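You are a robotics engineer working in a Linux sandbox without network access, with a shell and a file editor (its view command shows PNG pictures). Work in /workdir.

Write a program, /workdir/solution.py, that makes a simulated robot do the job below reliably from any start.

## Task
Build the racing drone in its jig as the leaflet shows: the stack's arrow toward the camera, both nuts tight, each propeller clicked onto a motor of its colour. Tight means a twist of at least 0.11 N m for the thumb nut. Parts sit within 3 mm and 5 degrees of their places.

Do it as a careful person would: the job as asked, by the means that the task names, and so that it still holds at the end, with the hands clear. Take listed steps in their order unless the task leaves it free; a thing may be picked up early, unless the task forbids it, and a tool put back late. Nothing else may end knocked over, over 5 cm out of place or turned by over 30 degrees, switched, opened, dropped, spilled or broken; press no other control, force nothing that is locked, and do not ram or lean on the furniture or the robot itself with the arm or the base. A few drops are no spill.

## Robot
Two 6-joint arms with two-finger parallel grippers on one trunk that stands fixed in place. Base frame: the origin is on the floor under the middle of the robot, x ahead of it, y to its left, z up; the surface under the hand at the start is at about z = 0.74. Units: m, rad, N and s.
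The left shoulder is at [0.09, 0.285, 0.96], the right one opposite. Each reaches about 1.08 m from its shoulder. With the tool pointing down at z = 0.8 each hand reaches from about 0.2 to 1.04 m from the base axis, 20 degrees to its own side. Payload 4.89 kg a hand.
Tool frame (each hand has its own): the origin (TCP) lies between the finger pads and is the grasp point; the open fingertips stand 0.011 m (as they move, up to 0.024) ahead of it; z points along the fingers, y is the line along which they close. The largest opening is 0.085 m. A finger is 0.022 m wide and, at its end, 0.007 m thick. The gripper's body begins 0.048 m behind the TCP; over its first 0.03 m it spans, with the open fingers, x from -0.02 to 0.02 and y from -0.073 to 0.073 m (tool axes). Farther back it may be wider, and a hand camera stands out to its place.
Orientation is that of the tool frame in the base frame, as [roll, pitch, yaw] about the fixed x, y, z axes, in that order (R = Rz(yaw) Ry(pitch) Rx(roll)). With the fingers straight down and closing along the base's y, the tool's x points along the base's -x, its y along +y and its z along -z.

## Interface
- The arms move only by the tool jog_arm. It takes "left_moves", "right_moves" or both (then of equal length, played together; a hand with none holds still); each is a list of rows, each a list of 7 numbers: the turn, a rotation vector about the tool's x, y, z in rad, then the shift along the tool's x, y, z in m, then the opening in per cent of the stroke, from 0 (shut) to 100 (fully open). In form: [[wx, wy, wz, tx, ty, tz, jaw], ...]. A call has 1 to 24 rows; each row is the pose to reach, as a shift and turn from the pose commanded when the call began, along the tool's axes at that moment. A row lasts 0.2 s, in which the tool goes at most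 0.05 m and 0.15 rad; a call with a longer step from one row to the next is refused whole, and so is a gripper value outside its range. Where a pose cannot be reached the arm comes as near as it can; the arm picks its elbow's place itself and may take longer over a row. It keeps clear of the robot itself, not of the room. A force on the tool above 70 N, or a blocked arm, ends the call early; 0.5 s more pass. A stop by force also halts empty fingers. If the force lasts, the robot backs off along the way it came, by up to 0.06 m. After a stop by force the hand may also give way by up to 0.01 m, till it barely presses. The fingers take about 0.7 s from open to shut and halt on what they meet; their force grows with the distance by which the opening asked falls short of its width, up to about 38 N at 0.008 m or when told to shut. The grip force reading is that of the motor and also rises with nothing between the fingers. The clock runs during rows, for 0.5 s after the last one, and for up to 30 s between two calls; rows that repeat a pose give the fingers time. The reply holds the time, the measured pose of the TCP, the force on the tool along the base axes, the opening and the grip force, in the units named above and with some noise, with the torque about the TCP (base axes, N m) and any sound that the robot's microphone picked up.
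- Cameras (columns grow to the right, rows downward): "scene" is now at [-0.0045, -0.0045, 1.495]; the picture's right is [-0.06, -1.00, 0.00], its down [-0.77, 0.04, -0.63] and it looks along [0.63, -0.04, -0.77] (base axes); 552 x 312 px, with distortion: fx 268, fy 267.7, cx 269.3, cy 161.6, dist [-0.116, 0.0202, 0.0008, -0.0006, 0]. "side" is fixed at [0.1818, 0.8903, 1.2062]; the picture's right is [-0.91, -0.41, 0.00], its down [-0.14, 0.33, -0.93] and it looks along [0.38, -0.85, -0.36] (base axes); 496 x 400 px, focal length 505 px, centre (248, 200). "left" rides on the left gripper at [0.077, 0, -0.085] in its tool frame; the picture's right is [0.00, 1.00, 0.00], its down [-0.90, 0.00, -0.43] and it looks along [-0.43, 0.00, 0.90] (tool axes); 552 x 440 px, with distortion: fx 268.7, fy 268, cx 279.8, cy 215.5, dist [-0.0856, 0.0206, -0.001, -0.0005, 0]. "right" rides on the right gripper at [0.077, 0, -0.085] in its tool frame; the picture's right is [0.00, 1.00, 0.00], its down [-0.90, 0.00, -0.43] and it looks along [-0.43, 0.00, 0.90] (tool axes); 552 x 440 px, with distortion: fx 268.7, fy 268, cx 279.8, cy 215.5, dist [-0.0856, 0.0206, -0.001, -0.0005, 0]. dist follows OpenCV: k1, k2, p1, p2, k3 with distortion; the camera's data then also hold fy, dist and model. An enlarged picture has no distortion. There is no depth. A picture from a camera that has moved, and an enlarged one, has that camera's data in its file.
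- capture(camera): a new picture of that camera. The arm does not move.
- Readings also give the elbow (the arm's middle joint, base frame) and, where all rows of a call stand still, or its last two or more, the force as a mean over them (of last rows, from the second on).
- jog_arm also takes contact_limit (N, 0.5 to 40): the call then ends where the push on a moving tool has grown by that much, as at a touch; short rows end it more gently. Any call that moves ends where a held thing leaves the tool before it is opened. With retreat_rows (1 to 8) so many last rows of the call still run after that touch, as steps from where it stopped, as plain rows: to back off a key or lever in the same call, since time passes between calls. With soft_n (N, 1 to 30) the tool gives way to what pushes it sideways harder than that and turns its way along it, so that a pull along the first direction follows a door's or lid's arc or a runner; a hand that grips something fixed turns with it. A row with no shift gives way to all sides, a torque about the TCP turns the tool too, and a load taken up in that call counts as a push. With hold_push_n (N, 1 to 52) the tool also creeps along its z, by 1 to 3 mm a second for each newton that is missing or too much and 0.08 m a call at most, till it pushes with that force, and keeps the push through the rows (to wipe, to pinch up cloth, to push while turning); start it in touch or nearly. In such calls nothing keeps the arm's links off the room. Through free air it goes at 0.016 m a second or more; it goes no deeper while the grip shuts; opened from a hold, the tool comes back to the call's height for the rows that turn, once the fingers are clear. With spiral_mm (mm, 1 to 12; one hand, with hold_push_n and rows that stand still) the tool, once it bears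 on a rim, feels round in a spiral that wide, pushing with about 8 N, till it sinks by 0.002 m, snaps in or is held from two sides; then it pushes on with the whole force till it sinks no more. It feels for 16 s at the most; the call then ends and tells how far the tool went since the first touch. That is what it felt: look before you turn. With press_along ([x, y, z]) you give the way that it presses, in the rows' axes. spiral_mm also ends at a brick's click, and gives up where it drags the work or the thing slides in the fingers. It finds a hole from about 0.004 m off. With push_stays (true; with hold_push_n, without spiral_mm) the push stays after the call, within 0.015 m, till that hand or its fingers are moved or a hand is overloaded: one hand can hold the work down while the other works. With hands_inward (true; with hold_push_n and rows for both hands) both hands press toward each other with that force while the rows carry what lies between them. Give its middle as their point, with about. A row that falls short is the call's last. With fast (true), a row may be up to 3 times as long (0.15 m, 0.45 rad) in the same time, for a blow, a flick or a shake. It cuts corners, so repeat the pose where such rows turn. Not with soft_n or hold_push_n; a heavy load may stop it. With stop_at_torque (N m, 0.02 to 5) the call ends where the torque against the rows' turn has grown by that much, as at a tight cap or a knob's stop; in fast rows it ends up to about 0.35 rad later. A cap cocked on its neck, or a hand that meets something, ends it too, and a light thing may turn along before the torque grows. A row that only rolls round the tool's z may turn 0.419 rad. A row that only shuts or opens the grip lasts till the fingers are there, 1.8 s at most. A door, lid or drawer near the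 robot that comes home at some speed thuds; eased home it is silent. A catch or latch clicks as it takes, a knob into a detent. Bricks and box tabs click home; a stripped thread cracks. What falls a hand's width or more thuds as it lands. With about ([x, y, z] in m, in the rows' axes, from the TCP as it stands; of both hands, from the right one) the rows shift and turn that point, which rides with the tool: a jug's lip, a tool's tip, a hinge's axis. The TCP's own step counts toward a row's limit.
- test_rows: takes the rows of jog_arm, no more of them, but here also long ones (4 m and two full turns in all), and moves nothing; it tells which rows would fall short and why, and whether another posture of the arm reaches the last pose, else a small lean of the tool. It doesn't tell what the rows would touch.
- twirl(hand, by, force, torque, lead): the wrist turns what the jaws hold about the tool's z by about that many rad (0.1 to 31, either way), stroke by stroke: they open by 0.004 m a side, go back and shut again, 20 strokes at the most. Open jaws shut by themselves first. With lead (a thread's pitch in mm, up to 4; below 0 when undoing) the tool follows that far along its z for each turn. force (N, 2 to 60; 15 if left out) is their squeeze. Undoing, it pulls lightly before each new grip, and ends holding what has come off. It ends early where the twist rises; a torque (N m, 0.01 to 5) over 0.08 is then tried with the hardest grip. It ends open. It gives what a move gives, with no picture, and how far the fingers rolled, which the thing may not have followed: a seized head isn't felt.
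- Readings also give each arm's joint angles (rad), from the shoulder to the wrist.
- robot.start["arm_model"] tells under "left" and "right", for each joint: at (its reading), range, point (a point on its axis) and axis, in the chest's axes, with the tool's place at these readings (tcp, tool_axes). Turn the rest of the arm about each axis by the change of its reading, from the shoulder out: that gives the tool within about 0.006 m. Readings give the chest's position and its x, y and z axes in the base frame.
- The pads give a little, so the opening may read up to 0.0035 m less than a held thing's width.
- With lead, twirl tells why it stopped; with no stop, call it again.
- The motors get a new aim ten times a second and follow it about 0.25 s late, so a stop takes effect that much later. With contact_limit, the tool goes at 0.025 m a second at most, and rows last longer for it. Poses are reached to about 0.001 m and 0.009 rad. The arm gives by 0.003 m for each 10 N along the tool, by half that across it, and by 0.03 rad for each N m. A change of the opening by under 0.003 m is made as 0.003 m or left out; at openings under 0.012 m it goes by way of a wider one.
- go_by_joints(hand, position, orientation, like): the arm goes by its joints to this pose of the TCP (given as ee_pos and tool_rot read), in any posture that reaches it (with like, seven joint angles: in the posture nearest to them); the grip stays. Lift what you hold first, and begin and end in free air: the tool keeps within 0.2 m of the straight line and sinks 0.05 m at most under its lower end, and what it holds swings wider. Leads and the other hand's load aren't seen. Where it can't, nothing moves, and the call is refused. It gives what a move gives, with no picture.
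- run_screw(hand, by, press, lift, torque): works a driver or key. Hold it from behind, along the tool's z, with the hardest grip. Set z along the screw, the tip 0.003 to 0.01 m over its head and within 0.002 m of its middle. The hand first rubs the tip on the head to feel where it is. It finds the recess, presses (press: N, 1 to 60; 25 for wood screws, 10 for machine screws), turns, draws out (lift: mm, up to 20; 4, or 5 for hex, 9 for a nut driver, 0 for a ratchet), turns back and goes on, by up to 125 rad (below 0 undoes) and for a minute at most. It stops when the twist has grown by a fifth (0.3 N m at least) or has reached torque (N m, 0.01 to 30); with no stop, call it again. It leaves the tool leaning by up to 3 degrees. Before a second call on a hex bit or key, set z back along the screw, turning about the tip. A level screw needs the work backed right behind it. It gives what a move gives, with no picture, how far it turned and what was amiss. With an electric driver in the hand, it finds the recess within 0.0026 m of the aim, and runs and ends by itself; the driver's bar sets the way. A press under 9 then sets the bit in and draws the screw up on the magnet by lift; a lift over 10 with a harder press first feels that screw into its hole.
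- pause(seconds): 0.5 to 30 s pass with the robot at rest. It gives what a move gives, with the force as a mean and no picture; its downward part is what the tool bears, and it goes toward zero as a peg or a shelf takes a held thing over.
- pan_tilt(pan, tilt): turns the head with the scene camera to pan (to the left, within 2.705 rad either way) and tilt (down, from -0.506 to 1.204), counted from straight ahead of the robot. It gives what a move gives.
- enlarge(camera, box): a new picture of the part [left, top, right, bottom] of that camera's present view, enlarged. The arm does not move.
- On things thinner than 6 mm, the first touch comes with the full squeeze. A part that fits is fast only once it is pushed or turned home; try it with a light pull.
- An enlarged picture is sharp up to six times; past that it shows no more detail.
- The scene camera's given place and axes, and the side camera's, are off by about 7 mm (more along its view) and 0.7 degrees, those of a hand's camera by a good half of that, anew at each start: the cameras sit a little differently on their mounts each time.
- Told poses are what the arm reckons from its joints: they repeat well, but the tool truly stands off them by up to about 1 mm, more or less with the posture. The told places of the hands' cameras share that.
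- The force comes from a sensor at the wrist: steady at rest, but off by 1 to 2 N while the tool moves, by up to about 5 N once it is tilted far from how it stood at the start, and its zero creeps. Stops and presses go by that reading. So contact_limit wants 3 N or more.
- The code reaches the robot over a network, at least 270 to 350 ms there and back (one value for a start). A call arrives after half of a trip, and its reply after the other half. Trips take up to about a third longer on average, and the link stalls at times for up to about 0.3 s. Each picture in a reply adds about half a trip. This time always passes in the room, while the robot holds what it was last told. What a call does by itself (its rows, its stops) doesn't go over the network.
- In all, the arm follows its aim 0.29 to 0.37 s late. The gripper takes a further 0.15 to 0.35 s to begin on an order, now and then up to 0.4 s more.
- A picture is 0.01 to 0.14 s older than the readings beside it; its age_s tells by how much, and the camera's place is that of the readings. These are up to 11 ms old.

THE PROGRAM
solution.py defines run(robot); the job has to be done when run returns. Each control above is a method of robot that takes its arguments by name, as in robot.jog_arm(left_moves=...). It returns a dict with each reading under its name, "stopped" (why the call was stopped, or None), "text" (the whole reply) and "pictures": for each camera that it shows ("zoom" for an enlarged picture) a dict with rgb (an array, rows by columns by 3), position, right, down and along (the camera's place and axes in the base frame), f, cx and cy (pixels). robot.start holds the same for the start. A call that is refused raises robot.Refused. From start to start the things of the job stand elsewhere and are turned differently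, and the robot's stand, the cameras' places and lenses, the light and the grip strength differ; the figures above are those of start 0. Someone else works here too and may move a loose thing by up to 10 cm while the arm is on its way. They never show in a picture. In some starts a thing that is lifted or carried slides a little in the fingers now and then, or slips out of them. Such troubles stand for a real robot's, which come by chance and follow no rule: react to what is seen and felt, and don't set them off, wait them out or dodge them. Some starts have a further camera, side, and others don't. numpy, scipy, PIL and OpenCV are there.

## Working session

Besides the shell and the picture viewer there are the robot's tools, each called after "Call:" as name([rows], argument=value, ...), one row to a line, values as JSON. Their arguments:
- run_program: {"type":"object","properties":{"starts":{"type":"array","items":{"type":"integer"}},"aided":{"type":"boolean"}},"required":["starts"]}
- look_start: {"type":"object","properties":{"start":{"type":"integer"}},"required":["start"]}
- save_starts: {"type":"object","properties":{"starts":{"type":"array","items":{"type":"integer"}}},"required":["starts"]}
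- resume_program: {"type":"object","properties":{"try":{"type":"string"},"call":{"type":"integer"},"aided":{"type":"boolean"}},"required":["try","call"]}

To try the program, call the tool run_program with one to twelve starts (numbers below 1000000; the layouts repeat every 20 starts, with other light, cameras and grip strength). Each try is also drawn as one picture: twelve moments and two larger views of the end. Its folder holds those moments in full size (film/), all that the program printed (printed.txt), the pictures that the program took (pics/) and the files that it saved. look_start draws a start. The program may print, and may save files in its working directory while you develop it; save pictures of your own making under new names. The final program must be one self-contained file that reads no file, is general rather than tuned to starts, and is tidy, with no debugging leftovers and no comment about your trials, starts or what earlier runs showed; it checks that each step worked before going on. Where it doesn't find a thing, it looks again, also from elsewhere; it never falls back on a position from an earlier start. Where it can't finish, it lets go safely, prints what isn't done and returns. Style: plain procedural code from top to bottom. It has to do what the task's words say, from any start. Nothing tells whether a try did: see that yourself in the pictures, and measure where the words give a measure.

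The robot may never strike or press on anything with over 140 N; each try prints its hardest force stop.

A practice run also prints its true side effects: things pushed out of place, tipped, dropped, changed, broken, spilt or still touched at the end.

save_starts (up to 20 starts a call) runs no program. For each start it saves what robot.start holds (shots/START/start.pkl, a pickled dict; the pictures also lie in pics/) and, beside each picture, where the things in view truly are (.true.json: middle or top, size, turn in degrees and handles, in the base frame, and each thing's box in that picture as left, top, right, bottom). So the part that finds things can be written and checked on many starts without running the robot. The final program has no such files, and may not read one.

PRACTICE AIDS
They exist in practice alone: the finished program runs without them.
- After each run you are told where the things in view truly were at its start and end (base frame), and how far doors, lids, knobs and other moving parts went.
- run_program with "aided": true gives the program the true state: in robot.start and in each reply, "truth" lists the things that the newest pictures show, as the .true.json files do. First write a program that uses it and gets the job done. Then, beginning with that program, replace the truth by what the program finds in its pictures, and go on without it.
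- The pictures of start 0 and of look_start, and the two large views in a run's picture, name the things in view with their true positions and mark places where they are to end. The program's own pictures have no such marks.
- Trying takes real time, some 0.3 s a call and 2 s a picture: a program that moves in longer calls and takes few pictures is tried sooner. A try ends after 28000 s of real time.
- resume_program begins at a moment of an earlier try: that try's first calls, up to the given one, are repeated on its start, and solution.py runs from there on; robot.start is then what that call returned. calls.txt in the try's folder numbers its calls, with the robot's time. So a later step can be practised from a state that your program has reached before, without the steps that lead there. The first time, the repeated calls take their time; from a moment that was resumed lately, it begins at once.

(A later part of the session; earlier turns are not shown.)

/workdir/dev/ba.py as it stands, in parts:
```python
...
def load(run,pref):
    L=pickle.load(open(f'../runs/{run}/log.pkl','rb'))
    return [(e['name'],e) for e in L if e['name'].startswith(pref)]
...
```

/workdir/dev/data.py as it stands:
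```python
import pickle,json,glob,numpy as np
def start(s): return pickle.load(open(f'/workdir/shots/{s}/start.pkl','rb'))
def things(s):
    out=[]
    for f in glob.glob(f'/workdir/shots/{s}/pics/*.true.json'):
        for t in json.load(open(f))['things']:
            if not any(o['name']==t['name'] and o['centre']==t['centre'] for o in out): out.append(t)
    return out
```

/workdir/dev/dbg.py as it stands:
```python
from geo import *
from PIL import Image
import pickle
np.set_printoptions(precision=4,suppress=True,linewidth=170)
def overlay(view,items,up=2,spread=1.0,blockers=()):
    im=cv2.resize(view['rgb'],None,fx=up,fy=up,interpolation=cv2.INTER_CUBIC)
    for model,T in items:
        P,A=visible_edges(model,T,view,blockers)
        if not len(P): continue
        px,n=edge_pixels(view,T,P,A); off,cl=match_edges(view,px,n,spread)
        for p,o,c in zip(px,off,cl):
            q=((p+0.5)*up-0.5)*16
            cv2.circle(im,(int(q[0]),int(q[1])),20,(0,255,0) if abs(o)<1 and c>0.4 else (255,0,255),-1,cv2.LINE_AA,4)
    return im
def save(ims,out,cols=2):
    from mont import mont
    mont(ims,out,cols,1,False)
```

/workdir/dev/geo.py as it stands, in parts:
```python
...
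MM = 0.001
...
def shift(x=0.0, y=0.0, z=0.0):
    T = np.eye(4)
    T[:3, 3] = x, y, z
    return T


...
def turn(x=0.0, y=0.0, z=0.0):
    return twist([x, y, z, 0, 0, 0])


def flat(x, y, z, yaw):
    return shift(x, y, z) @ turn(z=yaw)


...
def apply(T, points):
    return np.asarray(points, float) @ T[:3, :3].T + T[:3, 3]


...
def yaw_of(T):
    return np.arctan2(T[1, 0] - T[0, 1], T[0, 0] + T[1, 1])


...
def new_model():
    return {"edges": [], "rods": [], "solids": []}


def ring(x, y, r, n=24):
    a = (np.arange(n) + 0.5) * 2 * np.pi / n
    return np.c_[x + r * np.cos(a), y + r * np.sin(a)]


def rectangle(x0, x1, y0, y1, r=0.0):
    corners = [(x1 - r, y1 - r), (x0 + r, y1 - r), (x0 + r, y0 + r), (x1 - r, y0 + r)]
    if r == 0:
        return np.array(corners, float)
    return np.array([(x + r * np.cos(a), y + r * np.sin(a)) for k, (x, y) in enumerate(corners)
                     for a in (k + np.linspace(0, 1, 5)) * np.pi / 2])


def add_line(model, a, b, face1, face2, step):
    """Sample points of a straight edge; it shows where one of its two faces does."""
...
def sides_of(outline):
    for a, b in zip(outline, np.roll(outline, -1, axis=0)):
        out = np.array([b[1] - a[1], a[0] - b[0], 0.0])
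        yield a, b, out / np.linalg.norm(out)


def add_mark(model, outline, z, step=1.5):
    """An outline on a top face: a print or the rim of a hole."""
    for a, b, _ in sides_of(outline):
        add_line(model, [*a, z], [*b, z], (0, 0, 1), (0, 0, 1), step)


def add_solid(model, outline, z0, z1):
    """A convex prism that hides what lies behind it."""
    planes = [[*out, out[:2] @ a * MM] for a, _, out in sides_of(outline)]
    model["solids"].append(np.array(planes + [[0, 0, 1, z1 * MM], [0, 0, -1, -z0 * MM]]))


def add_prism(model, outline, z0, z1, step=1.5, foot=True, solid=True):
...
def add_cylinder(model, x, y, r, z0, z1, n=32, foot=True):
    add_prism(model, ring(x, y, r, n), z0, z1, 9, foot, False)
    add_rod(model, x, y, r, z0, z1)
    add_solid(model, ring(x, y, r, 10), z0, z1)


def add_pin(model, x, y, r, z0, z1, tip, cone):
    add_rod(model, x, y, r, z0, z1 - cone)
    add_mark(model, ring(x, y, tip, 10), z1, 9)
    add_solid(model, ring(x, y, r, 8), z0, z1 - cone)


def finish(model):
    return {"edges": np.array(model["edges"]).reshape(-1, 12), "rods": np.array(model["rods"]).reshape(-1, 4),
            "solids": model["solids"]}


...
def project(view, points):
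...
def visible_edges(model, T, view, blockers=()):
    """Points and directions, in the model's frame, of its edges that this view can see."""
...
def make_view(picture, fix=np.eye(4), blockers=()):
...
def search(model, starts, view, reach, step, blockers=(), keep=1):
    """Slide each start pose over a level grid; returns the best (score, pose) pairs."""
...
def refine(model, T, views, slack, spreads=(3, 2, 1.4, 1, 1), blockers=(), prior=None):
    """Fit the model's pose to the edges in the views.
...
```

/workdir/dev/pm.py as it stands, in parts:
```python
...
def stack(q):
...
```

```bash
cd /workdir/dev; python3 - <<'E'
s=open('geo.py').read()
s=s.replace('''    return {"edges": [], "rods": [], "solids": []}''','''    return {"edges": [], "rods": [], "solids": [], "spots": []}''')
s=s.replace('''def finish(model):
    return {"edges": np.array(model["edges"]).reshape(-1, 12), "rods": np.array(model["rods"]).reshape(-1, 4),
            "solids": model["solids"]}
''','''def add_spots(model, colour, points, z):
    """A group of points that all show one colour."""
    model["spots"].append((colour, np.array([(x, y, z) for x, y in points]) * MM))


def finish(model):
    return {**model, "edges": np.reshape(model["edges"], (-1, 12)), "rods": np.reshape(model["rods"], (-1, 4))}
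''')
open('geo.py','w').write(s)
E
cat > parts.py <<'E'
from geo import *
# ---------------------------------------------------------------- the things (z = 0 is the underside)

CORNERS = [(1, 1), (-1, 1), (-1, -1), (1, -1)]
DIAGONAL = np.sqrt(0.5)


def jig_model():
    """Here z = 0 is the board's top, and the drone's nose points along -x."""
    m = new_model()
    add_prism(m, rectangle(-119.1, 119.1, -119.1, 119.1), -12, 0, 6, foot=False)
    add_mark(m, rectangle(-111.6, -100.4, -28, 28), 0.1, 3)
    for sx, sy in CORNERS:
        add_cylinder(m, sx * 90.5, sy * 90.5, 14, 0, 3)
        add_mark(m, ring(sx * 40, sy * 108, 4.1, 12), 0.2, 9)
        bracket = np.array([(52, 36.9), (52, 29.45), (69.4, 29.45), (69.4, 17.15), (76.9, 17.15), (76.9, 36.9)])
        add_prism(m, (bracket * (sx, sy) - (3, 0))[::sx * sy], 0, 5.8, 2, solid=False)
        for xs, ys in (((52, 76.9), (29.45, 36.9)), ((69.4, 76.9), (17.15, 36.9))):
            add_solid(m, rectangle(*sorted(np.multiply(xs, sx) - 3), *sorted(np.multiply(ys, sy))), 0, 5.8)
    add_spots(m, "wood", [(x, y) for x in (-100, -50, 0, 50, 100) for y in (-105, -55, 55, 105) if abs(x * y) < 9000], 0)
    add_spots(m, "not wood", [(x, y) for x in (-50, -25, 0, 25, 45) for y in (-15, 15)], 3)
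    add_spots(m, "not wood", [p for s in (-135, 135) for t in (-90, -30, 30, 90) for p in ((s, t), (t, s))], 0)
    return finish(m)


def bottom_model():
    m = new_model()
    add_prism(m, rectangle(-72, 66, -29, 29, 5), 0, 2.9, 2)
    add_solid(m, rectangle(-77, -72, -13, 13), 0, 6)
    for x in (-40, 40):
        add_pin(m, x, 0, 2.4, 5, 49, 1.6, 1.5)
    for sx, sy in CORNERS:
        for radius, height in ((16, 8.7), (35, 15)):
            add_pin(m, sx * DIAGONAL * radius, sy * DIAGONAL * radius, 2, 2.9, height, 0.86, 2)
    return finish(m)


def arm_model(colour):
    """x runs from the drone's middle out to the motor."""
    m = new_model()
    half = [(10.5, 6.4), (11.5, 7.4), (43.9, 7.4), (55.8, 5.9), (105.8, 5.9), (118.8, 13.9), (133, 13.9), (142.5, 6)]
    add_prism(m, np.array([(x, -y) for x, y in half] + half[::-1]), 0, 6, solid=False)
    add_solid(m, rectangle(10.5, 120, -5.9, 5.9), 0, 6)
    add_solid(m, rectangle(10.5, 48, -7.4, 7.4), 0, 6)
    add_solid(m, ring(128, 0, 14, 8), 0, 9)
    add_prism(m, rectangle(72, 86, -6.3, 6.3), 0, 7.5, foot=False)
    for x in (16, 35):
        add_mark(m, ring(x, 0, 2.3, 16), 6, 9)
    add_cylinder(m, 128, 0, 14, 9, 22.55, 40)
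    add_cylinder(m, 128, 0, 5.6, 22.55, 25.1, 20, foot=False)
    add_pin(m, 128, 0, 2.5, 25.1, 33.1, 1.4, 2)
    add_spots(m, colour, ring(128, 0, 11, 8), 21)
    add_spots(m, "dark", [(x, 0) for x in range(16, 100, 11)], 6)
    add_spots(m, "not dark", [(x, y) for x in (20, 45, 70) for y in (-16, 16)] + [(0, 0)], 6)
    return finish(m)


def mid_model():
    m = new_model()
    add_prism(m, rectangle(-72, 66, -29, 29, 5), 0, 2.8, 2)
    for x in (-40, 40):
        add_cylinder(m, x, 0, 5.5, 2.8, 28.9, 24)
        add_mark(m, ring(x, 0, 2.9, 16), 28.9, 9)
    for sx, sy in CORNERS:
        add_mark(m, ring(sx * DIAGONAL * 35, sy * DIAGONAL * 35, 3, 12), 2.8, 9)
        add_pin(m, sx * 15.25, sy * 15.25, 1.5, 2.8, 18.9, 0.64, 2)
    for ys in ((-14.03, -12.57), (12.57, 14.03)):
        add_prism(m, rectangle(-68.9, -47.45, *ys), 2.8, 13.9)
    add_prism(m, rectangle(-47.4, -46, -14, 14), 2.8, 13.9, foot=False)
    add_prism(m, rectangle(-69.8, -68.45, -14, 14), 2.8, 9.2, foot=False)
    add_spots(m, "purple", [*ring(-40, 0, 4, 4), *ring(40, 0, 4, 4)], 27)
    add_spots(m, "orange", [(x, y) for x in (-66, -58, -50) for y in (-13, 13)] + [(-69, 0)], 11)
    add_spots(m, "dark", [(x, y) for x in (-35, 0, 30, 58) for y in (-22, 22)], 3)
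    return finish(m)


def stack_model():
    """The arrow points along -x."""
    m = new_model()
    board = rectangle(-19.5, 19.5, -19.5, 19.5, 2.9)
    add_prism(m, board, 8.5, 10.1)
    add_prism(m, board, 0.2, 1.6, foot=False)
    add_solid(m, rectangle(-16, 16, -16, 16), 0, 9)
    for sx, sy in CORNERS:
        add_cylinder(m, sx * 15.25, sy * 15.25, 3.45, 10.1, 11.6, 16, foot=False)
        add_mark(m, ring(sx * 15.25, sy * 15.25, 1.9, 12), 11.6, 9)
    half = [(-6.95, 8.12), (-6.95, 3.04), (4.05, 3.04)]
    add_mark(m, np.array([(-17.12, 0)] + [(x, -y) for x, y in half] + half[::-1]), 10.1)
    add_prism(m, rectangle(7.2, 17, -5, 5), 10.1, 11.25, foot=False)
    add_spots(m, "green", [(x, y) for x in (-15, 0, 7, 15) for y in (-9, 9)], 10)
    add_spots(m, "white", [(-12, 0), (-9, -2), (-9, 2), (-4, 0), (1, 0)], 10)
    return finish(m)


def camera_model():
    """The lens points along -x."""
    m = new_model()
    add_prism(m, rectangle(-9, 9, -11, 11), 0, 22, foot=False)
    add_solid(m, rectangle(-18, -9, -5, 5), 9, 19)
    for sx, sy in CORNERS:
        add_line(m, [sx * 9, sy * 11, 0], [sx * 9, sy * 11, 22], (sx, 0, 0), (0, sy, 0), 1.5)
    for x, facing in ((-12.1, 1), (-18, -1)):
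        for a, b, out in sides_of(ring(0, 14, 7, 24)):
            add_line(m, [x, *a], [x, *b], (facing, 0, 0), (0, out[0], out[1]), 9)
    add_spots(m, "white", [(x, y) for x in (-6, 0, 6) for y in (-8, 0, 8)], 22)
    add_spots(m, "dark", [(-15.5, y) for y in (-4, 0, 4)], 18)
    add_spots(m, "not white", [(x, y) for x in (-13, 14) for y in (-8, 8)] + [(0, -16), (0, 16)], 22)
    return finish(m)


def top_model():
    m = new_model()
    add_prism(m, rectangle(-66, 66, -21.9, 21.9, 6.6), 0, 2.4, 2)
    add_prism(m, rectangle(-18.9, 18.9, -15.9, 15.9), 2.4, 4.4, 2, foot=False)
    for x in (-40, 40):
        add_mark(m, ring(x, 0, 3, 16), 2.4, 9)
    add_spots(m, "dark", [(x, y) for x in (-60, -45, -28, 28, 45, 60) for y in (-16, 16)], 2)
    add_spots(m, "not dark", [(x, y) for x in (-58, -20, 20, 58) for y in (-29, 29)] + [(-74, 0), (74, 0)], 2)
    return finish(m)


def nut_model():
    m = new_model()
    add_cylinder(m, 0, 0, 8.8, 0, 12, 40, foot=False)
    add_mark(m, ring(0, 0, 2.9, 20), 12, 9)
    add_spots(m, "gold", ring(0, 0, 6, 8), 10)
    add_spots(m, "not gold", ring(0, 0, 17, 8), 6)
    return finish(m)


def propeller_model(colour):
    """The blades lie along x; red and blue ones are twisted opposite ways."""
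    m = new_model()
    add_cylinder(m, 0, 0, 7.3, 0, 10, 40, foot=False)
    add_mark(m, ring(0, 0, 2.8, 20), 10, 9)
    stations = [(9, 2.9, 0.7), (14, 3.9, 1.6), (20, 5.1, 1.9), (28, 6.7, 2.2), (36, 7.1, 2.4), (44, 6.6, 1.9),
                (52, 5.3, 1.4), (58, 4, 1), (62, 2, 0.5)]
    pitch = 1 if colour == "red" else -1
    for side, rim in CORNERS:
        points = [(side * r, side * rim * pitch * chord, 5.3 + rim * rise) for r, chord, rise in stations]
        for a, b in zip(points, points[1:]):
            add_line(m, a, b, (0, 0, 1), (0, 0, 1), 4)
    add_solid(m, np.array([(-63, 0), (-40, -4), (40, -4), (63, 0), (40, 4), (-40, 4)]), 4.5, 6)
    add_spots(m, colour, [(side * r, 0) for side in (-1, 1) for r in (6, 18, 30, 42, 54)], 5)
    add_spots(m, "not " + colour, [(x, y) for x in (-35, 0, 35) for y in (-15, 15)] + [(-71, 0), (71, 0)], 5)
    return finish(m)


JIG, BOTTOM = jig_model(), bottom_model()
MODELS = {"red arm": arm_model("red"), "blue arm": arm_model("blue"), "mid plate": mid_model(), "stack": stack_model(),
          "camera": camera_model(), "top plate": top_model(), "nut": nut_model(),
          "red propeller": propeller_model("red"), "blue propeller": propeller_model("blue")}
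E
cat > vision.py <<'E'
from parts import *
# ---------------------------------------------------------------- finding things

HUES = {"red": (2, 16, 0.35), "blue": (213, 25, 0.35), "green": (130, 50, 0.2), "purple": (280, 35, 0.25),
        "orange": (24, 10, 0.55), "gold": (42, 12, 0.55), "wood": (38, 16, 0.2)}


def ramp(x, low, high):
    return np.clip((x - low) / (high - low), 0, 1)


def colour_map(view, colour):
    """How well each pixel shows this colour, from 0 to 1."""
    if colour.startswith("not "):
        return 1 - colour_map(view, colour[4:])
    if "hsv" not in view:
        image = view["image"] + 1
        high, low = image.max(2), image.min(2)
        greyness = (high - low) / high + (high < 0.8 * np.median(high))
        white = np.median(image[greyness <= np.percentile(greyness, 30)], axis=0)
        view["hsv"] = cv2.split(cv2.cvtColor(image * (white.mean() / white), cv2.COLOR_RGB2HSV))
        small = cv2.resize(np.minimum(view["hsv"][2], 255).astype(np.uint8), None, fx=0.25, fy=0.25)
        view["ground"] = cv2.resize(cv2.medianBlur(small, 31), high.shape[::-1]) + np.float32(1)
    hue, saturation, value = view["hsv"]
    if colour == "dark":
        return ramp(value / np.maximum(view["ground"], 0.7 * np.median(view["ground"])), 0.8, 0.5) * ramp(saturation, 0.6, 0.4)
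    if colour == "white":
        return ramp(value / view["ground"], 1.0, 1.15) * ramp(saturation, 0.3, 0.15)
    centre, width, least = HUES[colour]
    return ramp(np.abs((hue - centre + 180) % 360 - 180), 1.3 * width, 0.7 * width) * ramp(saturation, least - 0.1, least + 0.1)


def colour_score(model, T, view):
    """How well the model's spots show their colours at this pose."""
    means = [cv2.remap(colour_map(view, colour), project(view, apply(T, points))[None].astype(np.float32), None,
                       cv2.INTER_LINEAR).mean() for colour, points in model["spots"]]
    return np.prod(np.add(means, 0.05) / 1.05) ** (1 / len(means))


def candidates(model, view, level, area, yaws, cell=2 * MM, keep=6):
    """Level poses within area (x0, x1, y0, y1) at which the model's spots show their colours, best first."""
    rim = int(max(np.linalg.norm(points[:, :2], axis=1).max() for _, points in model["spots"]) / cell) + 2
    xs, ys = [np.arange(low - rim * cell, high + rim * cell, cell) for low, high in (area[:2], area[2:])]
    grid = np.stack(np.meshgrid(xs, ys, 0.0, indexing="ij"), -1)[:, :, 0]
    nx, ny = len(xs) - 2 * rim, len(ys) - 2 * rim
    blur = max(0.3, 0.4 * cell * view["K"][0, 0] / (view["T"][2, 3] - level))
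    plans = [cv2.remap(cv2.GaussianBlur(colour_map(view, colour), (0, 0), blur),
                       project(view, grid + (0, 0, level + points[0, 2])).astype(np.float32), None, cv2.INTER_LINEAR)
             for colour, points in model["spots"]]
    best, best_yaw = np.zeros((nx, ny), np.float32), np.zeros((nx, ny))
    for yaw in yaws:
        score = 1
        for plan, (_, points) in zip(plans, model["spots"]):
            steps = np.round(apply(turn(z=yaw), points)[:, :2] / cell).astype(int) + rim
            score = score * (sum(plan[i:i + nx, j:j + ny] for i, j in steps) / len(steps) + 0.05) / 1.05
        best_yaw[score > best] = yaw
        best = np.maximum(best, score)
    best **= 1 / len(plans)
    found = []
    while len(found) < keep and best.max() > 0.45:
        i, j = np.unravel_index(best.argmax(), best.shape)
        found.append((best[i, j], flat(xs[i + rim], ys[j + rim], level, best_yaw[i, j])))
        cv2.circle(best, (int(j), int(i)), 10, 0, -1)
    return found
E
cat > t1.py <<'E'
from dbg import *
from vision import *
from data import *
import sys
ims=[]
for s,c in ((3,'left'),(13,'right'),(8,'left'),(15,'right')):
    v=make_view(start(s)['pictures'][c])
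    out=np.zeros(v['rgb'].shape)+60
    for k,col in dict(dark=(0,0,0),white=(255,255,255),wood=(140,120,80),red=(255,0,0),blue=(0,80,255),green=(0,255,0),purple=(255,0,255),orange=(255,128,0),gold=(255,255,0)).items():
        m=colour_map(v,k)[...,None]; out=out*(1-m)+m*col
    ims+=[v['rgb'],out.astype(np.uint8)]
save(ims,'/tmp/m1.png',4)
E
python3 t1.py
```

```text
(no output)
```

View /tmp/m1.png

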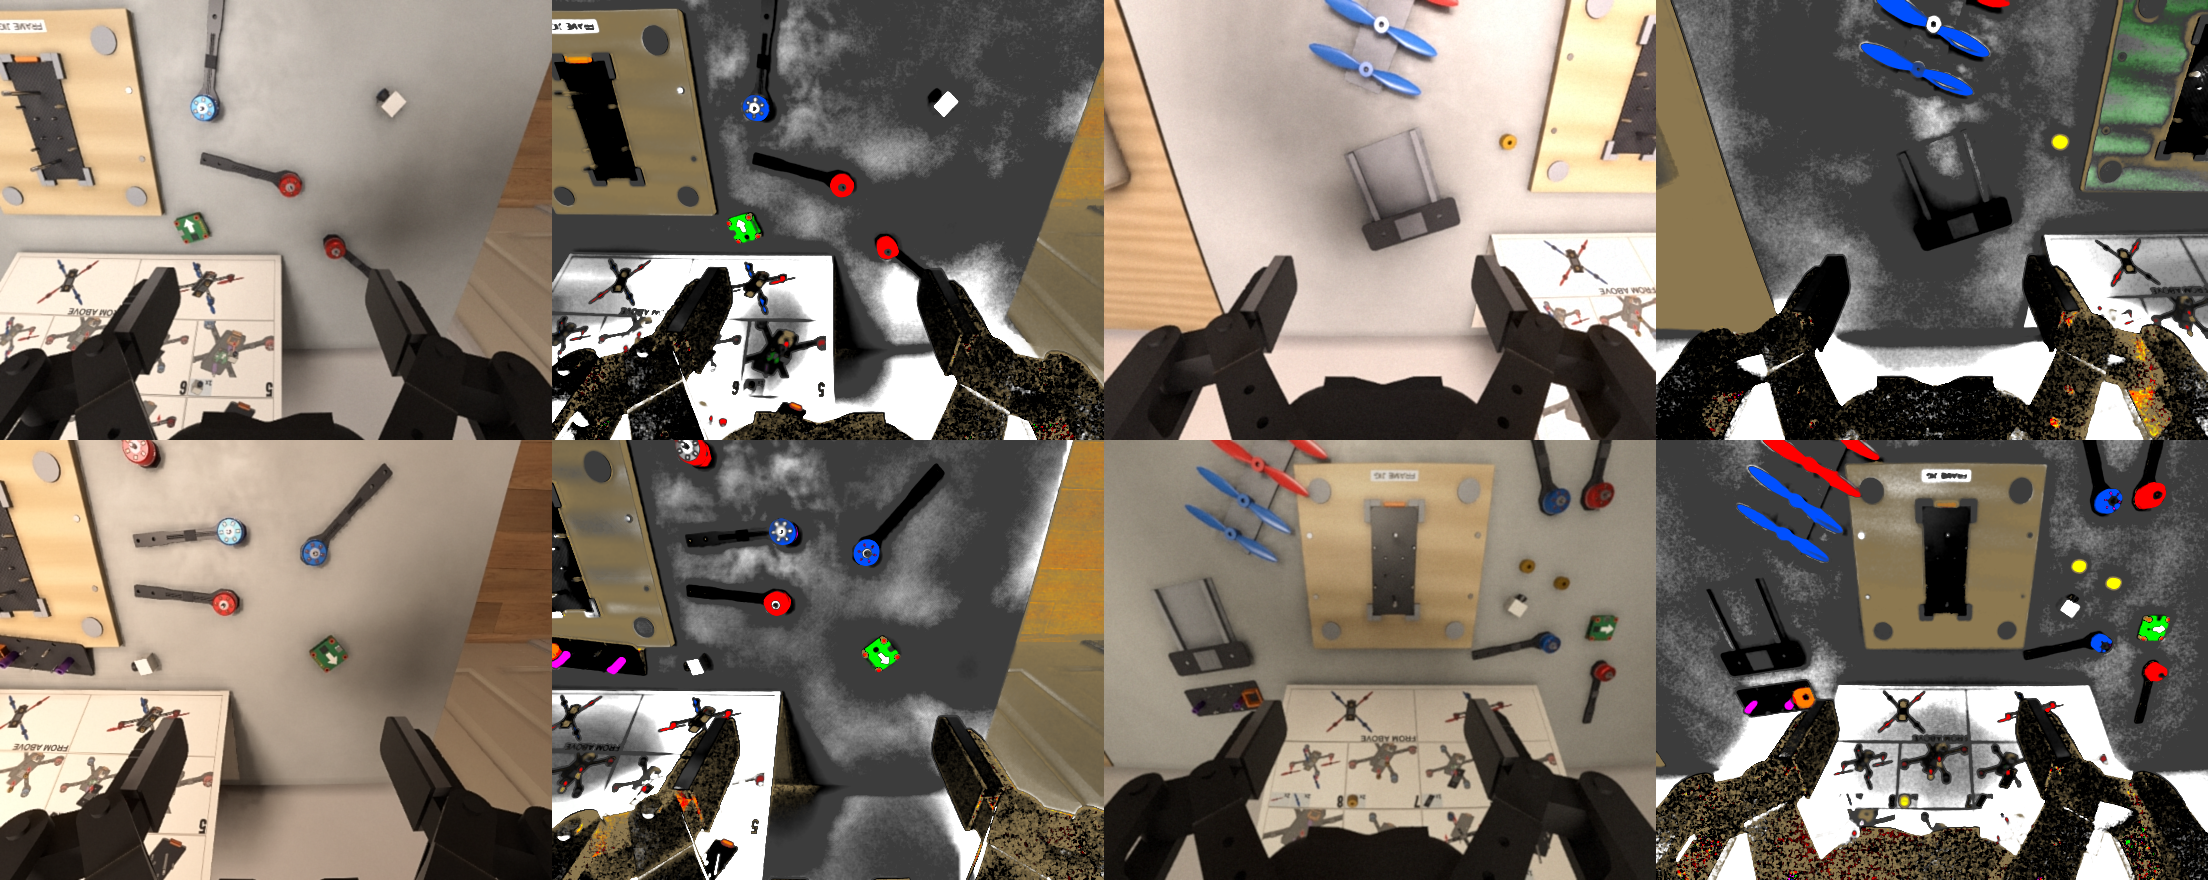

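```bash
cd /workdir/dev; python3 - <<'E'
s=open('vision.py').read()
s=s.replace('''        view["hsv"] = cv2.split(cv2.cvtColor(image * (white.mean() / white), cv2.COLOR_RGB2HSV))''','''        gain = white.mean() / white
        view["hsv"] = cv2.split(cv2.cvtColor(image * np.where(image > 250, gain.max(), gain), cv2.COLOR_RGB2HSV))''')
s=s.replace('''    return ramp(np.abs((hue - centre + 180) % 360 - 180), 1.3 * width, 0.7 * width) * ramp(saturation, least - 0.1, least + 0.1)''','''    return (ramp(np.abs((hue - centre + 180) % 360 - 180), 1.3 * width, 0.7 * width)
            * ramp(saturation, least - 0.1, least + 0.1) * ramp(value * saturation, 8, 20))''')
open('vision.py','w').write(s)
E
cat > t2.py <<'E'
from dbg import *
from vision import *
from data import *
ims=[]
a=np.radians(27)
for s,c in ((15,'right'),(3,'scene'),(1,'scene'),(3,'left')):
    v=make_view(start(s)['pictures'][c]); t=[t for t in things(s) if 'leaflet' in t['name']][0]
    T=flat(*t['centre'][:2],0.74,np.radians(t['yaw']+90))@shift(-0.0965)@turn(y=a)
    yy,zz=np.meshgrid(np.arange(250,-250,-1),np.arange(330,-30,-1))
    P=np.stack([0*yy,yy,zz],-1)*MM
    im=cv2.remap(v['rgb'],project(v,apply(T,P)).astype(np.float32),None,cv2.INTER_CUBIC)
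    for y in range(0,500,50): im[:6,y]=(255,0,0)
    for z in range(30,360,50): im[z,:6]=(255,0,0)
    ims.append(cv2.resize(im,None,fx=1.5,fy=1.5))
save(ims,'/tmp/m1.png',2)
E
python3 t2.py
```

```text
(no output)
```

View /tmp/m1.png

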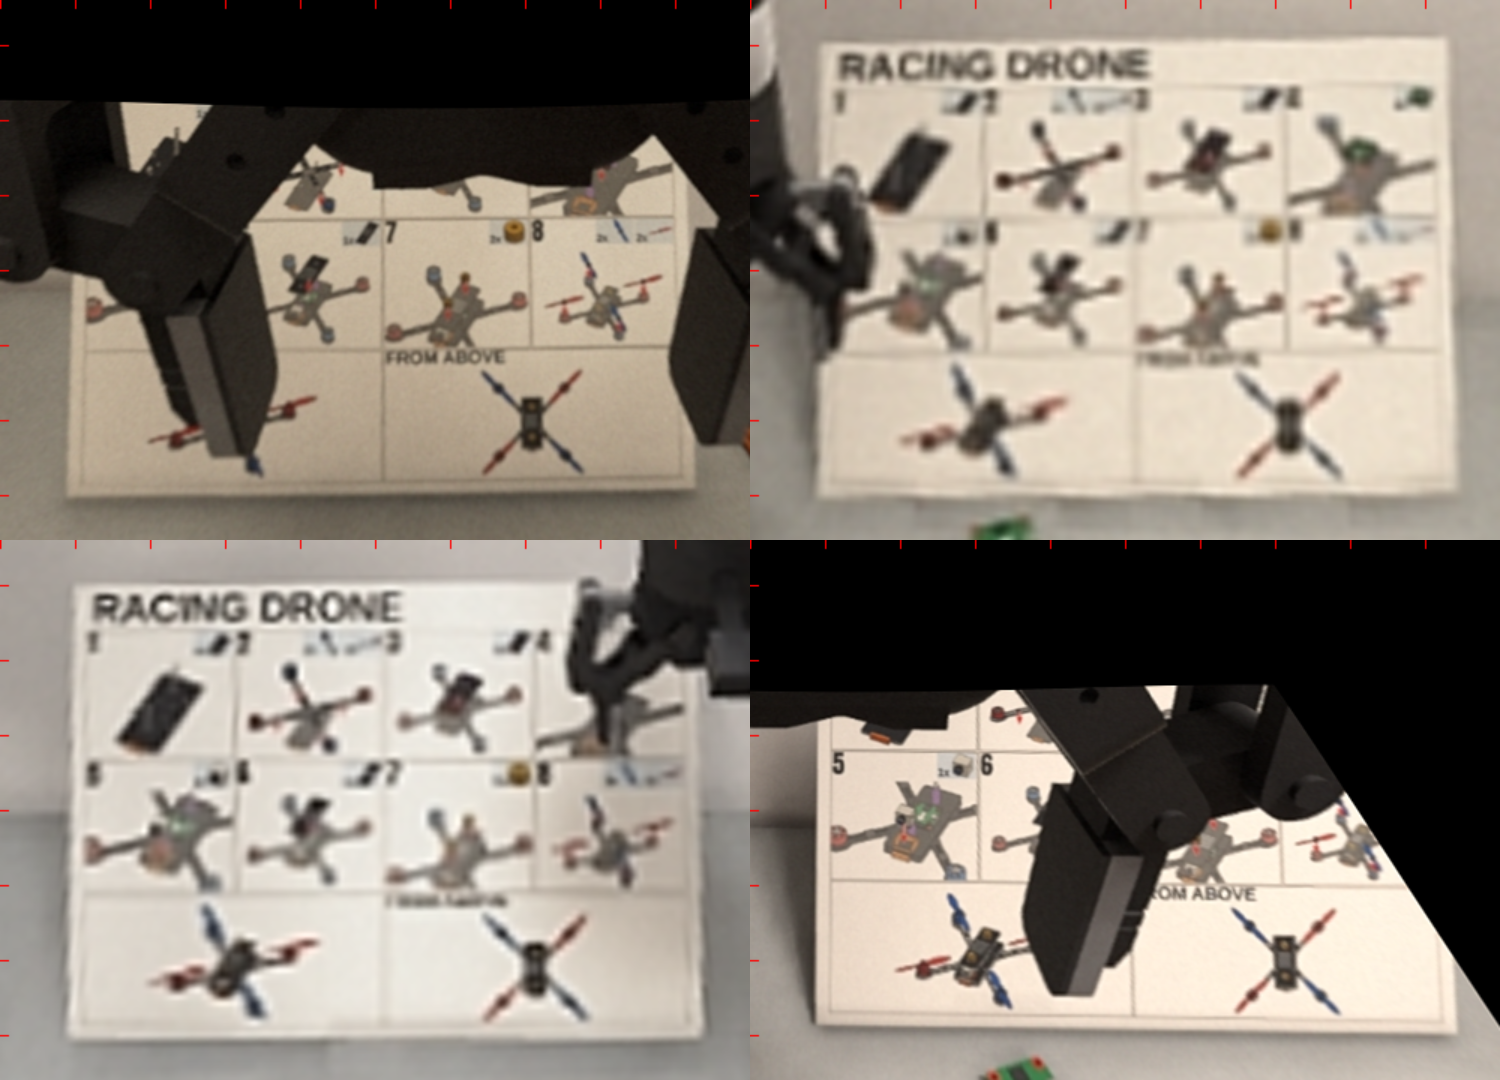

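```bash
cd /workdir/dev; python3 - <<'E'
s=open('parts.py').read()
s=s.replace('''JIG, BOTTOM = jig_model(), bottom_model()''','''def leaflet_model():
    """A board that leans back along x from the middle of its foot."""
    m = new_model()
    up, face = np.array([0.454, 0, 0.891]), np.array([-0.891, 0, 0.454])
    for height in (0, 95, 182, 297):
        add_line(m, height * up - (0, 210, 0), height * up + (0, 210, 0), face, face, 8 if height in (0, 297) else 30)
    for y in (-210, 210):
        add_line(m, (0, y, 0), 297 * up + (0, y, 0), face, face, 6)
    add_solid(m, rectangle(0, 193, -210, 210), 0, 266)
    m["solids"][0] = np.vstack([m["solids"][0], [*face, 0]])
    return finish(m)


def hand_solids(opening):
    """Rough boxes for the fingers (first two), their links, the body and the camera, in the tool frame."""
    m = new_model()
    half, tip = opening / MM / 2, fingertip(opening) / MM
    for low, high, thick, wide in ((tip - 18, tip, 8, 11), (tip - 38, tip - 18, 14, 11), (-48, tip - 38, 30, 19)):
        add_solid(m, rectangle(-wide, wide, half, half + thick), low, high)
        add_solid(m, rectangle(-wide, wide, -half - thick, -half), low, high)
    add_solid(m, rectangle(-40, 40, -62, 62), -230, -48)
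    return m["solids"]


def fingertip(opening):
    """How far the fingertips stand ahead of the TCP."""
    return (np.sqrt(57.5 ** 2 - (opening / MM / 2 - 5.6) ** 2) - 33.2) * MM


JIG, BOTTOM, LEAFLET = jig_model(), bottom_model(), leaflet_model()''')
open('parts.py','w').write(s)
E
cat >> vision.py <<'E'


def turned(T, angles):
    return [T @ turn(z=angle) for angle in angles]


def find(model, view, level, area, yaws=np.radians(np.arange(0, 360, 6)), cell=2 * MM):
    """The model's likely poses in one view, as (score, pose) pairs; scores run from 0 to 1."""
    found = []
    for colours, T in candidates(model, view, level, area, yaws, cell):
        if len(visible_edges(model, T, view)[0]) < 0.6 * len(visible_edges(model, T, {**view, "blockers": []})[0]):
            continue
        for _, T in search(model, turned(T, (-0.1, -0.05, 0, 0.05, 0.1)), view, 3 * cell, cell / 2):
            T, share, _ = refine(model, T, [view], (1e-3, 1e-3, 0.1, 0.01, 0.01, 0.002), (1.5, 1))
            found.append((np.sqrt(share * colour_score(model, T, view)), T))
    return sorted(found, key=lambda item: -item[0])
E
cat > t3.py <<'E'
from dbg import *
from vision import *
from data import *
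import time
ims=[]
for s in range(20):
    t0=time.time()
    v=make_view(start(s)['pictures']['scene'])
    F=find(JIG,v,0.752,(0.25,0.9,-0.4,0.4),np.radians(np.arange(-42,43,6)),6*MM)
    J=F[0][1]
    L=search(LEAFLET,turned(J@shift(0.2,0,-0.012),np.radians(np.arange(-9,10,3))),v,0.15,0.005,keep=2)
    T,sh,n=refine(LEAFLET,L[0][1],[v],(1e-3,1e-3,.1,.01,.01,.002))
    tr=[(t['name'][:6],t['centre'][:2],t['yaw']) for t in things(s) if 'leaflet' in t['name'] or 'bottom' in t['name']]
    print(s,[round(f[0],2) for f in F],J[:3,3],round(np.degrees(yaw_of(J)),1),'L',round(L[0][0],2),round(sh,2),apply(T,[0.0965,0,0]),round(np.degrees(yaw_of(T)),1),tr,round(time.time()-t0,1))
    yy,zz=np.meshgrid(np.arange(-20,-190,-1),np.arange(110,-10,-1)); P=np.stack([.454*zz,yy,.891*zz],-1)*MM
    ims.append(cv2.remap(v['rgb'],project(v,apply(T,P)).astype(np.float32),None,cv2.INTER_CUBIC))
save(ims,'/tmp/m1.png',7)
E
python3 t3.py
```

```text
0 [np.float64(0.89), np.float64(0.6), np.float64(0.5), np.float64(0.46), np.float64(0.43), np.float64(0.4)] [0.6124 0.011  0.7465] 0.3 L 0.48 0.81 [0.8981 0.0898 0.7344] -1.5 [('bottom', [0.621, 0.015], -90.0)] 0.9
1 [np.float64(0.89), np.float64(0.62), np.float64(0.57), np.float64(0.53), np.float64(0.48), np.float64(0.37)] [0.4718 0.0097 0.75  ] -0.1 L 0.51 0.83 [0.7443 0.0514 0.7373] -0.0 [('racing', [0.744, 0.058], -90.0)] 0.8
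2 [np.float64(0.83), np.float64(0.54), np.float64(0.48), np.float64(0.42), np.float64(0.38), np.float64(0.37)] [ 0.5622 -0.1337  0.7474] -0.6 L 0.5 0.77 [ 0.8464 -0.0656  0.7362] 0.1 [] 0.8
3 [np.float64(0.89), np.float64(0.63), np.float64(0.54), np.float64(0.46), np.float64(0.43), np.float64(0.42)] [ 0.5717 -0.0927  0.7519] 0.0 L 0.5 0.81 [ 0.8612 -0.0162  0.7403] 1.8 [('racing', [0.862, -0.009], -89.0)] 0.9
4 [np.float64(0.84), np.float64(0.51), np.float64(0.5), np.float64(0.45), np.float64(0.42), np.float64(0.39)] [ 0.4939 -0.0278  0.7477] 0.7 L 0.48 0.74 [0.7517 0.0651 0.7339] -1.6 [('bottom', [0.522, -0.035], -90.0)] 0.8
5 [np.float64(0.9), np.float64(0.57), np.float64(0.57), np.float64(0.52), np.float64(0.45), np.float64(0.4)] [ 0.4745 -0.0974  0.7548] -0.7 L 0.5 0.88 [ 0.7127 -0.0553  0.7464] -1.8 [('racing', [0.712, -0.04], -91.0), ('bottom', [0.472, -0.085], -90.0)] 0.8
6 [np.float64(0.9), np.float64(0.6), np.float64(0.54), np.float64(0.41), np.float64(0.4), np.float64(0.38)] [ 0.5188 -0.041   0.747 ] 0.2 L 0.55 0.78 [ 0.8136 -0.0051  0.7334] 2.1 [('racing', [0.816, -0.001], -90.0)] 0.9
7 [np.float64(0.92), np.float64(0.58), np.float64(0.53), np.float64(0.4), np.float64(0.4), np.float64(0.36)] [ 0.4759 -0.0394  0.7519] -0.6 L 0.51 0.85 [0.765  0.0075 0.7401] -0.1 [('bottom', [0.472, -0.035], -90.0)] 0.8
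8 [np.float64(0.87), np.float64(0.59), np.float64(0.54), np.float64(0.48), np.float64(0.47), np.float64(0.44)] [ 0.5272 -0.0814  0.7487] -0.1 L 0.56 0.83 [ 0.8238 -0.029   0.7366] -0.1 [] 0.9
9 [np.float64(0.89), np.float64(0.55), np.float64(0.54), np.float64(0.5), np.float64(0.43), np.float64(0.39)] [ 0.4697 -0.0779  0.7476] -0.7 L 0.52 0.84 [ 0.7673 -0.0831  0.7338] -0.8 [('bottom', [0.472, -0.085], -90.0), ('racing', [0.769, -0.086], -90.0)] 0.9
10 [np.float64(0.87), np.float64(0.56), np.float64(0.55), np.float64(0.5), np.float64(0.48), np.float64(0.48)] [ 0.5715 -0.1294  0.7473] 0.2 L 0.53 0.83 [ 0.8368 -0.0758  0.7349] 0.5 [] 0.9
11 [np.float64(0.9), np.float64(0.57), np.float64(0.52), np.float64(0.45), np.float64(0.41), np.float64(0.31)] [0.5766 0.014  0.7483] -0.3 L 0.43 0.66 [0.8671 0.0617 0.736 ] -0.4 [('bottom', [0.571, 0.015], -90.0)] 0.9
12 [np.float64(0.87), np.float64(0.55), np.float64(0.53), np.float64(0.41), np.float64(0.38), np.float64(0.31)] [ 0.483  -0.0928  0.7509] 0.3 L 0.43 0.77 [ 0.781  -0.0635  0.7385] 0.7 [('racing', [0.77, -0.058], -90.0)] 0.9
13 [np.float64(0.88), np.float64(0.61), np.float64(0.53), np.float64(0.45), np.float64(0.42), np.float64(0.36)] [ 0.4352 -0.1289  0.7485] -0.0 L 0.55 0.82 [ 0.7252 -0.0797  0.7372] -0.1 [] 0.8
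14 [np.float64(0.89), np.float64(0.55), np.float64(0.53), np.float64(0.46), np.float64(0.45), np.float64(0.43)] [ 0.4801 -0.0844  0.7462] 0.1 L 0.54 0.78 [ 0.7704 -0.0368  0.7332] -1.0 [('racing', [0.762, -0.037], -91.0)] 0.9
15 [np.float64(0.9), np.float64(0.59), np.float64(0.56), np.float64(0.47), np.float64(0.46), np.float64(0.44)] [0.5334 0.0045 0.7554] -0.2 L 0.53 0.87 [0.8252 0.0375 0.7466] -0.6 [('bottom', [0.522, 0.015], -90.0), ('racing', [0.813, 0.049], -91.0)] 0.9
16 [np.float64(0.88), np.float64(0.57), np.float64(0.53), np.float64(0.41), np.float64(0.4), np.float64(0.32)] [0.5863 0.0267 0.7564] 0.1 L 0.39 0.66 [0.8641 0.1024 0.7457] 0.5 [('bottom', [0.572, 0.015], -90.0)] 1.0
17 [np.float64(0.89), np.float64(0.58), np.float64(0.54), np.float64(0.54), np.float64(0.44), np.float64(0.39)] [0.4712 0.0012 0.7542] -0.8 L 0.48 0.86 [0.7632 0.0375 0.7442] 0.8 [('bottom', [0.472, 0.015], -90.0), ('racing', [0.764, 0.055], -89.0)] 0.9
18 [np.float64(0.91), np.float64(0.57), np.float64(0.54), np.float64(0.42), np.float64(0.41), np.float64(0.37)] [ 0.5267 -0.0288  0.7457] -0.6 L 0.58 0.83 [0.798  0.0138 0.7305] -1.4 [] 0.9
19 [np.float64(0.91), np.float64(0.52), np.float64(0.51), np.float64(0.45), np.float64(0.39), np.float64(0.36)] [0.4281 0.0196 0.7488] -0.6 L 0.52 0.83 [0.7059 0.1173 0.7366] -2.9 [('racing', [0.699, 0.115], -93.0)] 1.0
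```

View /tmp/m1.png

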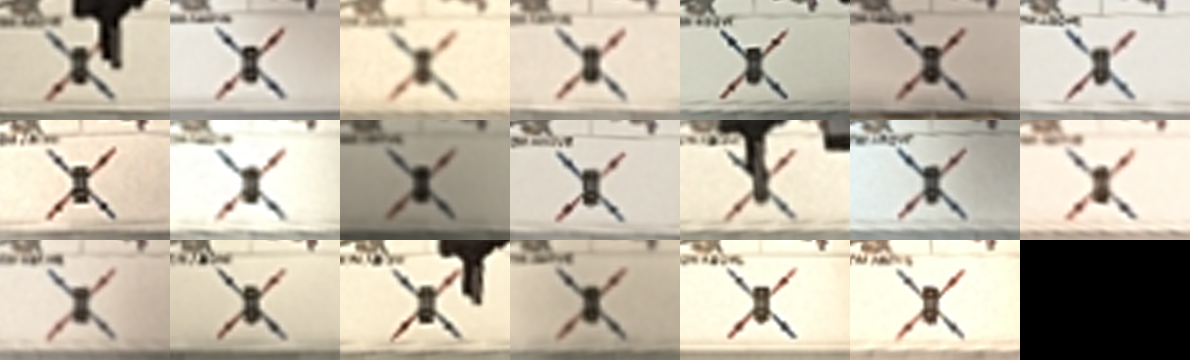

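```bash
cd /workdir/dev; python3 - <<'E'
from ba import *
for n,e in load('006_start16','finger')[:2]+load('005_start16','mid_0_26'):
    p=e['pic']; print(n,e['box'],{k:v for k,v in p.items() if k!='rgb'})
E
tail -5 ../runs/006_start16/calls.txt; head -c 600 ../runs/006_start16/calls.txt
```

```text
finger_100 None {'position': array([0.4533, 0.2699, 0.8647]), 'right': array([-0.0002,  1.    , -0.0009]), 'down': array([0.9023, 0.0006, 0.431 ]), 'along': array([ 0.431 , -0.0007, -0.9023]), 'f': 268.7, 'cx': 279.8, 'cy': 215.5, 'fy': 268.0, 'dist': array([-0.0856,  0.0206, -0.001 , -0.0005,  0.    ]), 'model': 'radial', 'age_s': 0.02}
fingerz_100 [140, 190, 416, 410] {'position': array([0.4533, 0.2699, 0.8647]), 'right': array([-0.0002,  1.    , -0.0009]), 'down': array([0.9023, 0.0006, 0.4309]), 'along': array([ 0.4309, -0.0007, -0.9023]), 'f': 504.2, 'cx': 279.2, 'cy': 50.5, 'age_s': 0.027}
mid_0_26_2.6 [np.float64(173.3704132791707), np.float64(130.5527757149569), np.float64(385.67810558686296), np.float64(299.78354494572613)] {'position': array([ 0.6   , -0.2676,  0.9641]), 'right': array([-0.0005,  1.    , -0.0026]), 'down': array([0.9024, 0.0016, 0.4309]), 'along': array([ 0.431 , -0.0021, -0.9024]), 'f': 683.1, 'cx': 276.4, 'cy': 221.8, 'age_s': 0.031}
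mid_0_26_f [np.float64(284.16209984150737), np.float64(155.7726132678195), np.float64(376.16209984150737), np.float64(229.10594660115282)] {'position': array([ 0.6   , -0.2676,  0.9642]), 'right': array([-0.0005,  1.    , -0.0026]), 'down': array([0.9025, 0.0017, 0.4307]), 'along': array([ 0.4308, -0.0021, -0.9025]), 'f': 1587.3, 'cx': -26.3, 'cy': 359.9, 'age_s': 0.035}
57 73.1 s jog_arm
58 74.5 s pause
59 76.1 s jog_arm
60 77.7 s jog_arm
61 78.9 s jog_arm
1 2.3 s jog_arm
2 3.7 s jog_arm
3 5.0 s pause
4 6.8 s pause
5 8.1 s jog_arm
6 9.3 s jog_arm
7 10.4 s jog_arm
8 11.7 s jog_arm
9 12.9 s jog_arm
10 14.1 s jog_arm
11 15.3 s jog_arm
12 16.5 s jog_arm
13 17.7 s jog_arm
14 18.9 s jog_arm
15 20.1 s jog_arm
16 21.3 s jog_arm
17 22.6 s jog_arm
18 23.8 s jog_arm
19 25.0 s jog_arm
20 26.2 s jog_arm
21 27.4 s jog_arm
22 28.6 s jog_arm
23 29.8 s jog_arm
24 31.0 s jog_arm
25 32.2 s jog_arm
26 33.5 s jog_arm
27 34.7 s jog_arm
28 35.9 s jog_arm
29 37.1 s jog_arm
30 38.3 s jog_arm
31 39.5 s jog_arm
32 41.5 s jog_arm
33 41.8 s capture
34 42.4 s enlarge
35 44.2
```

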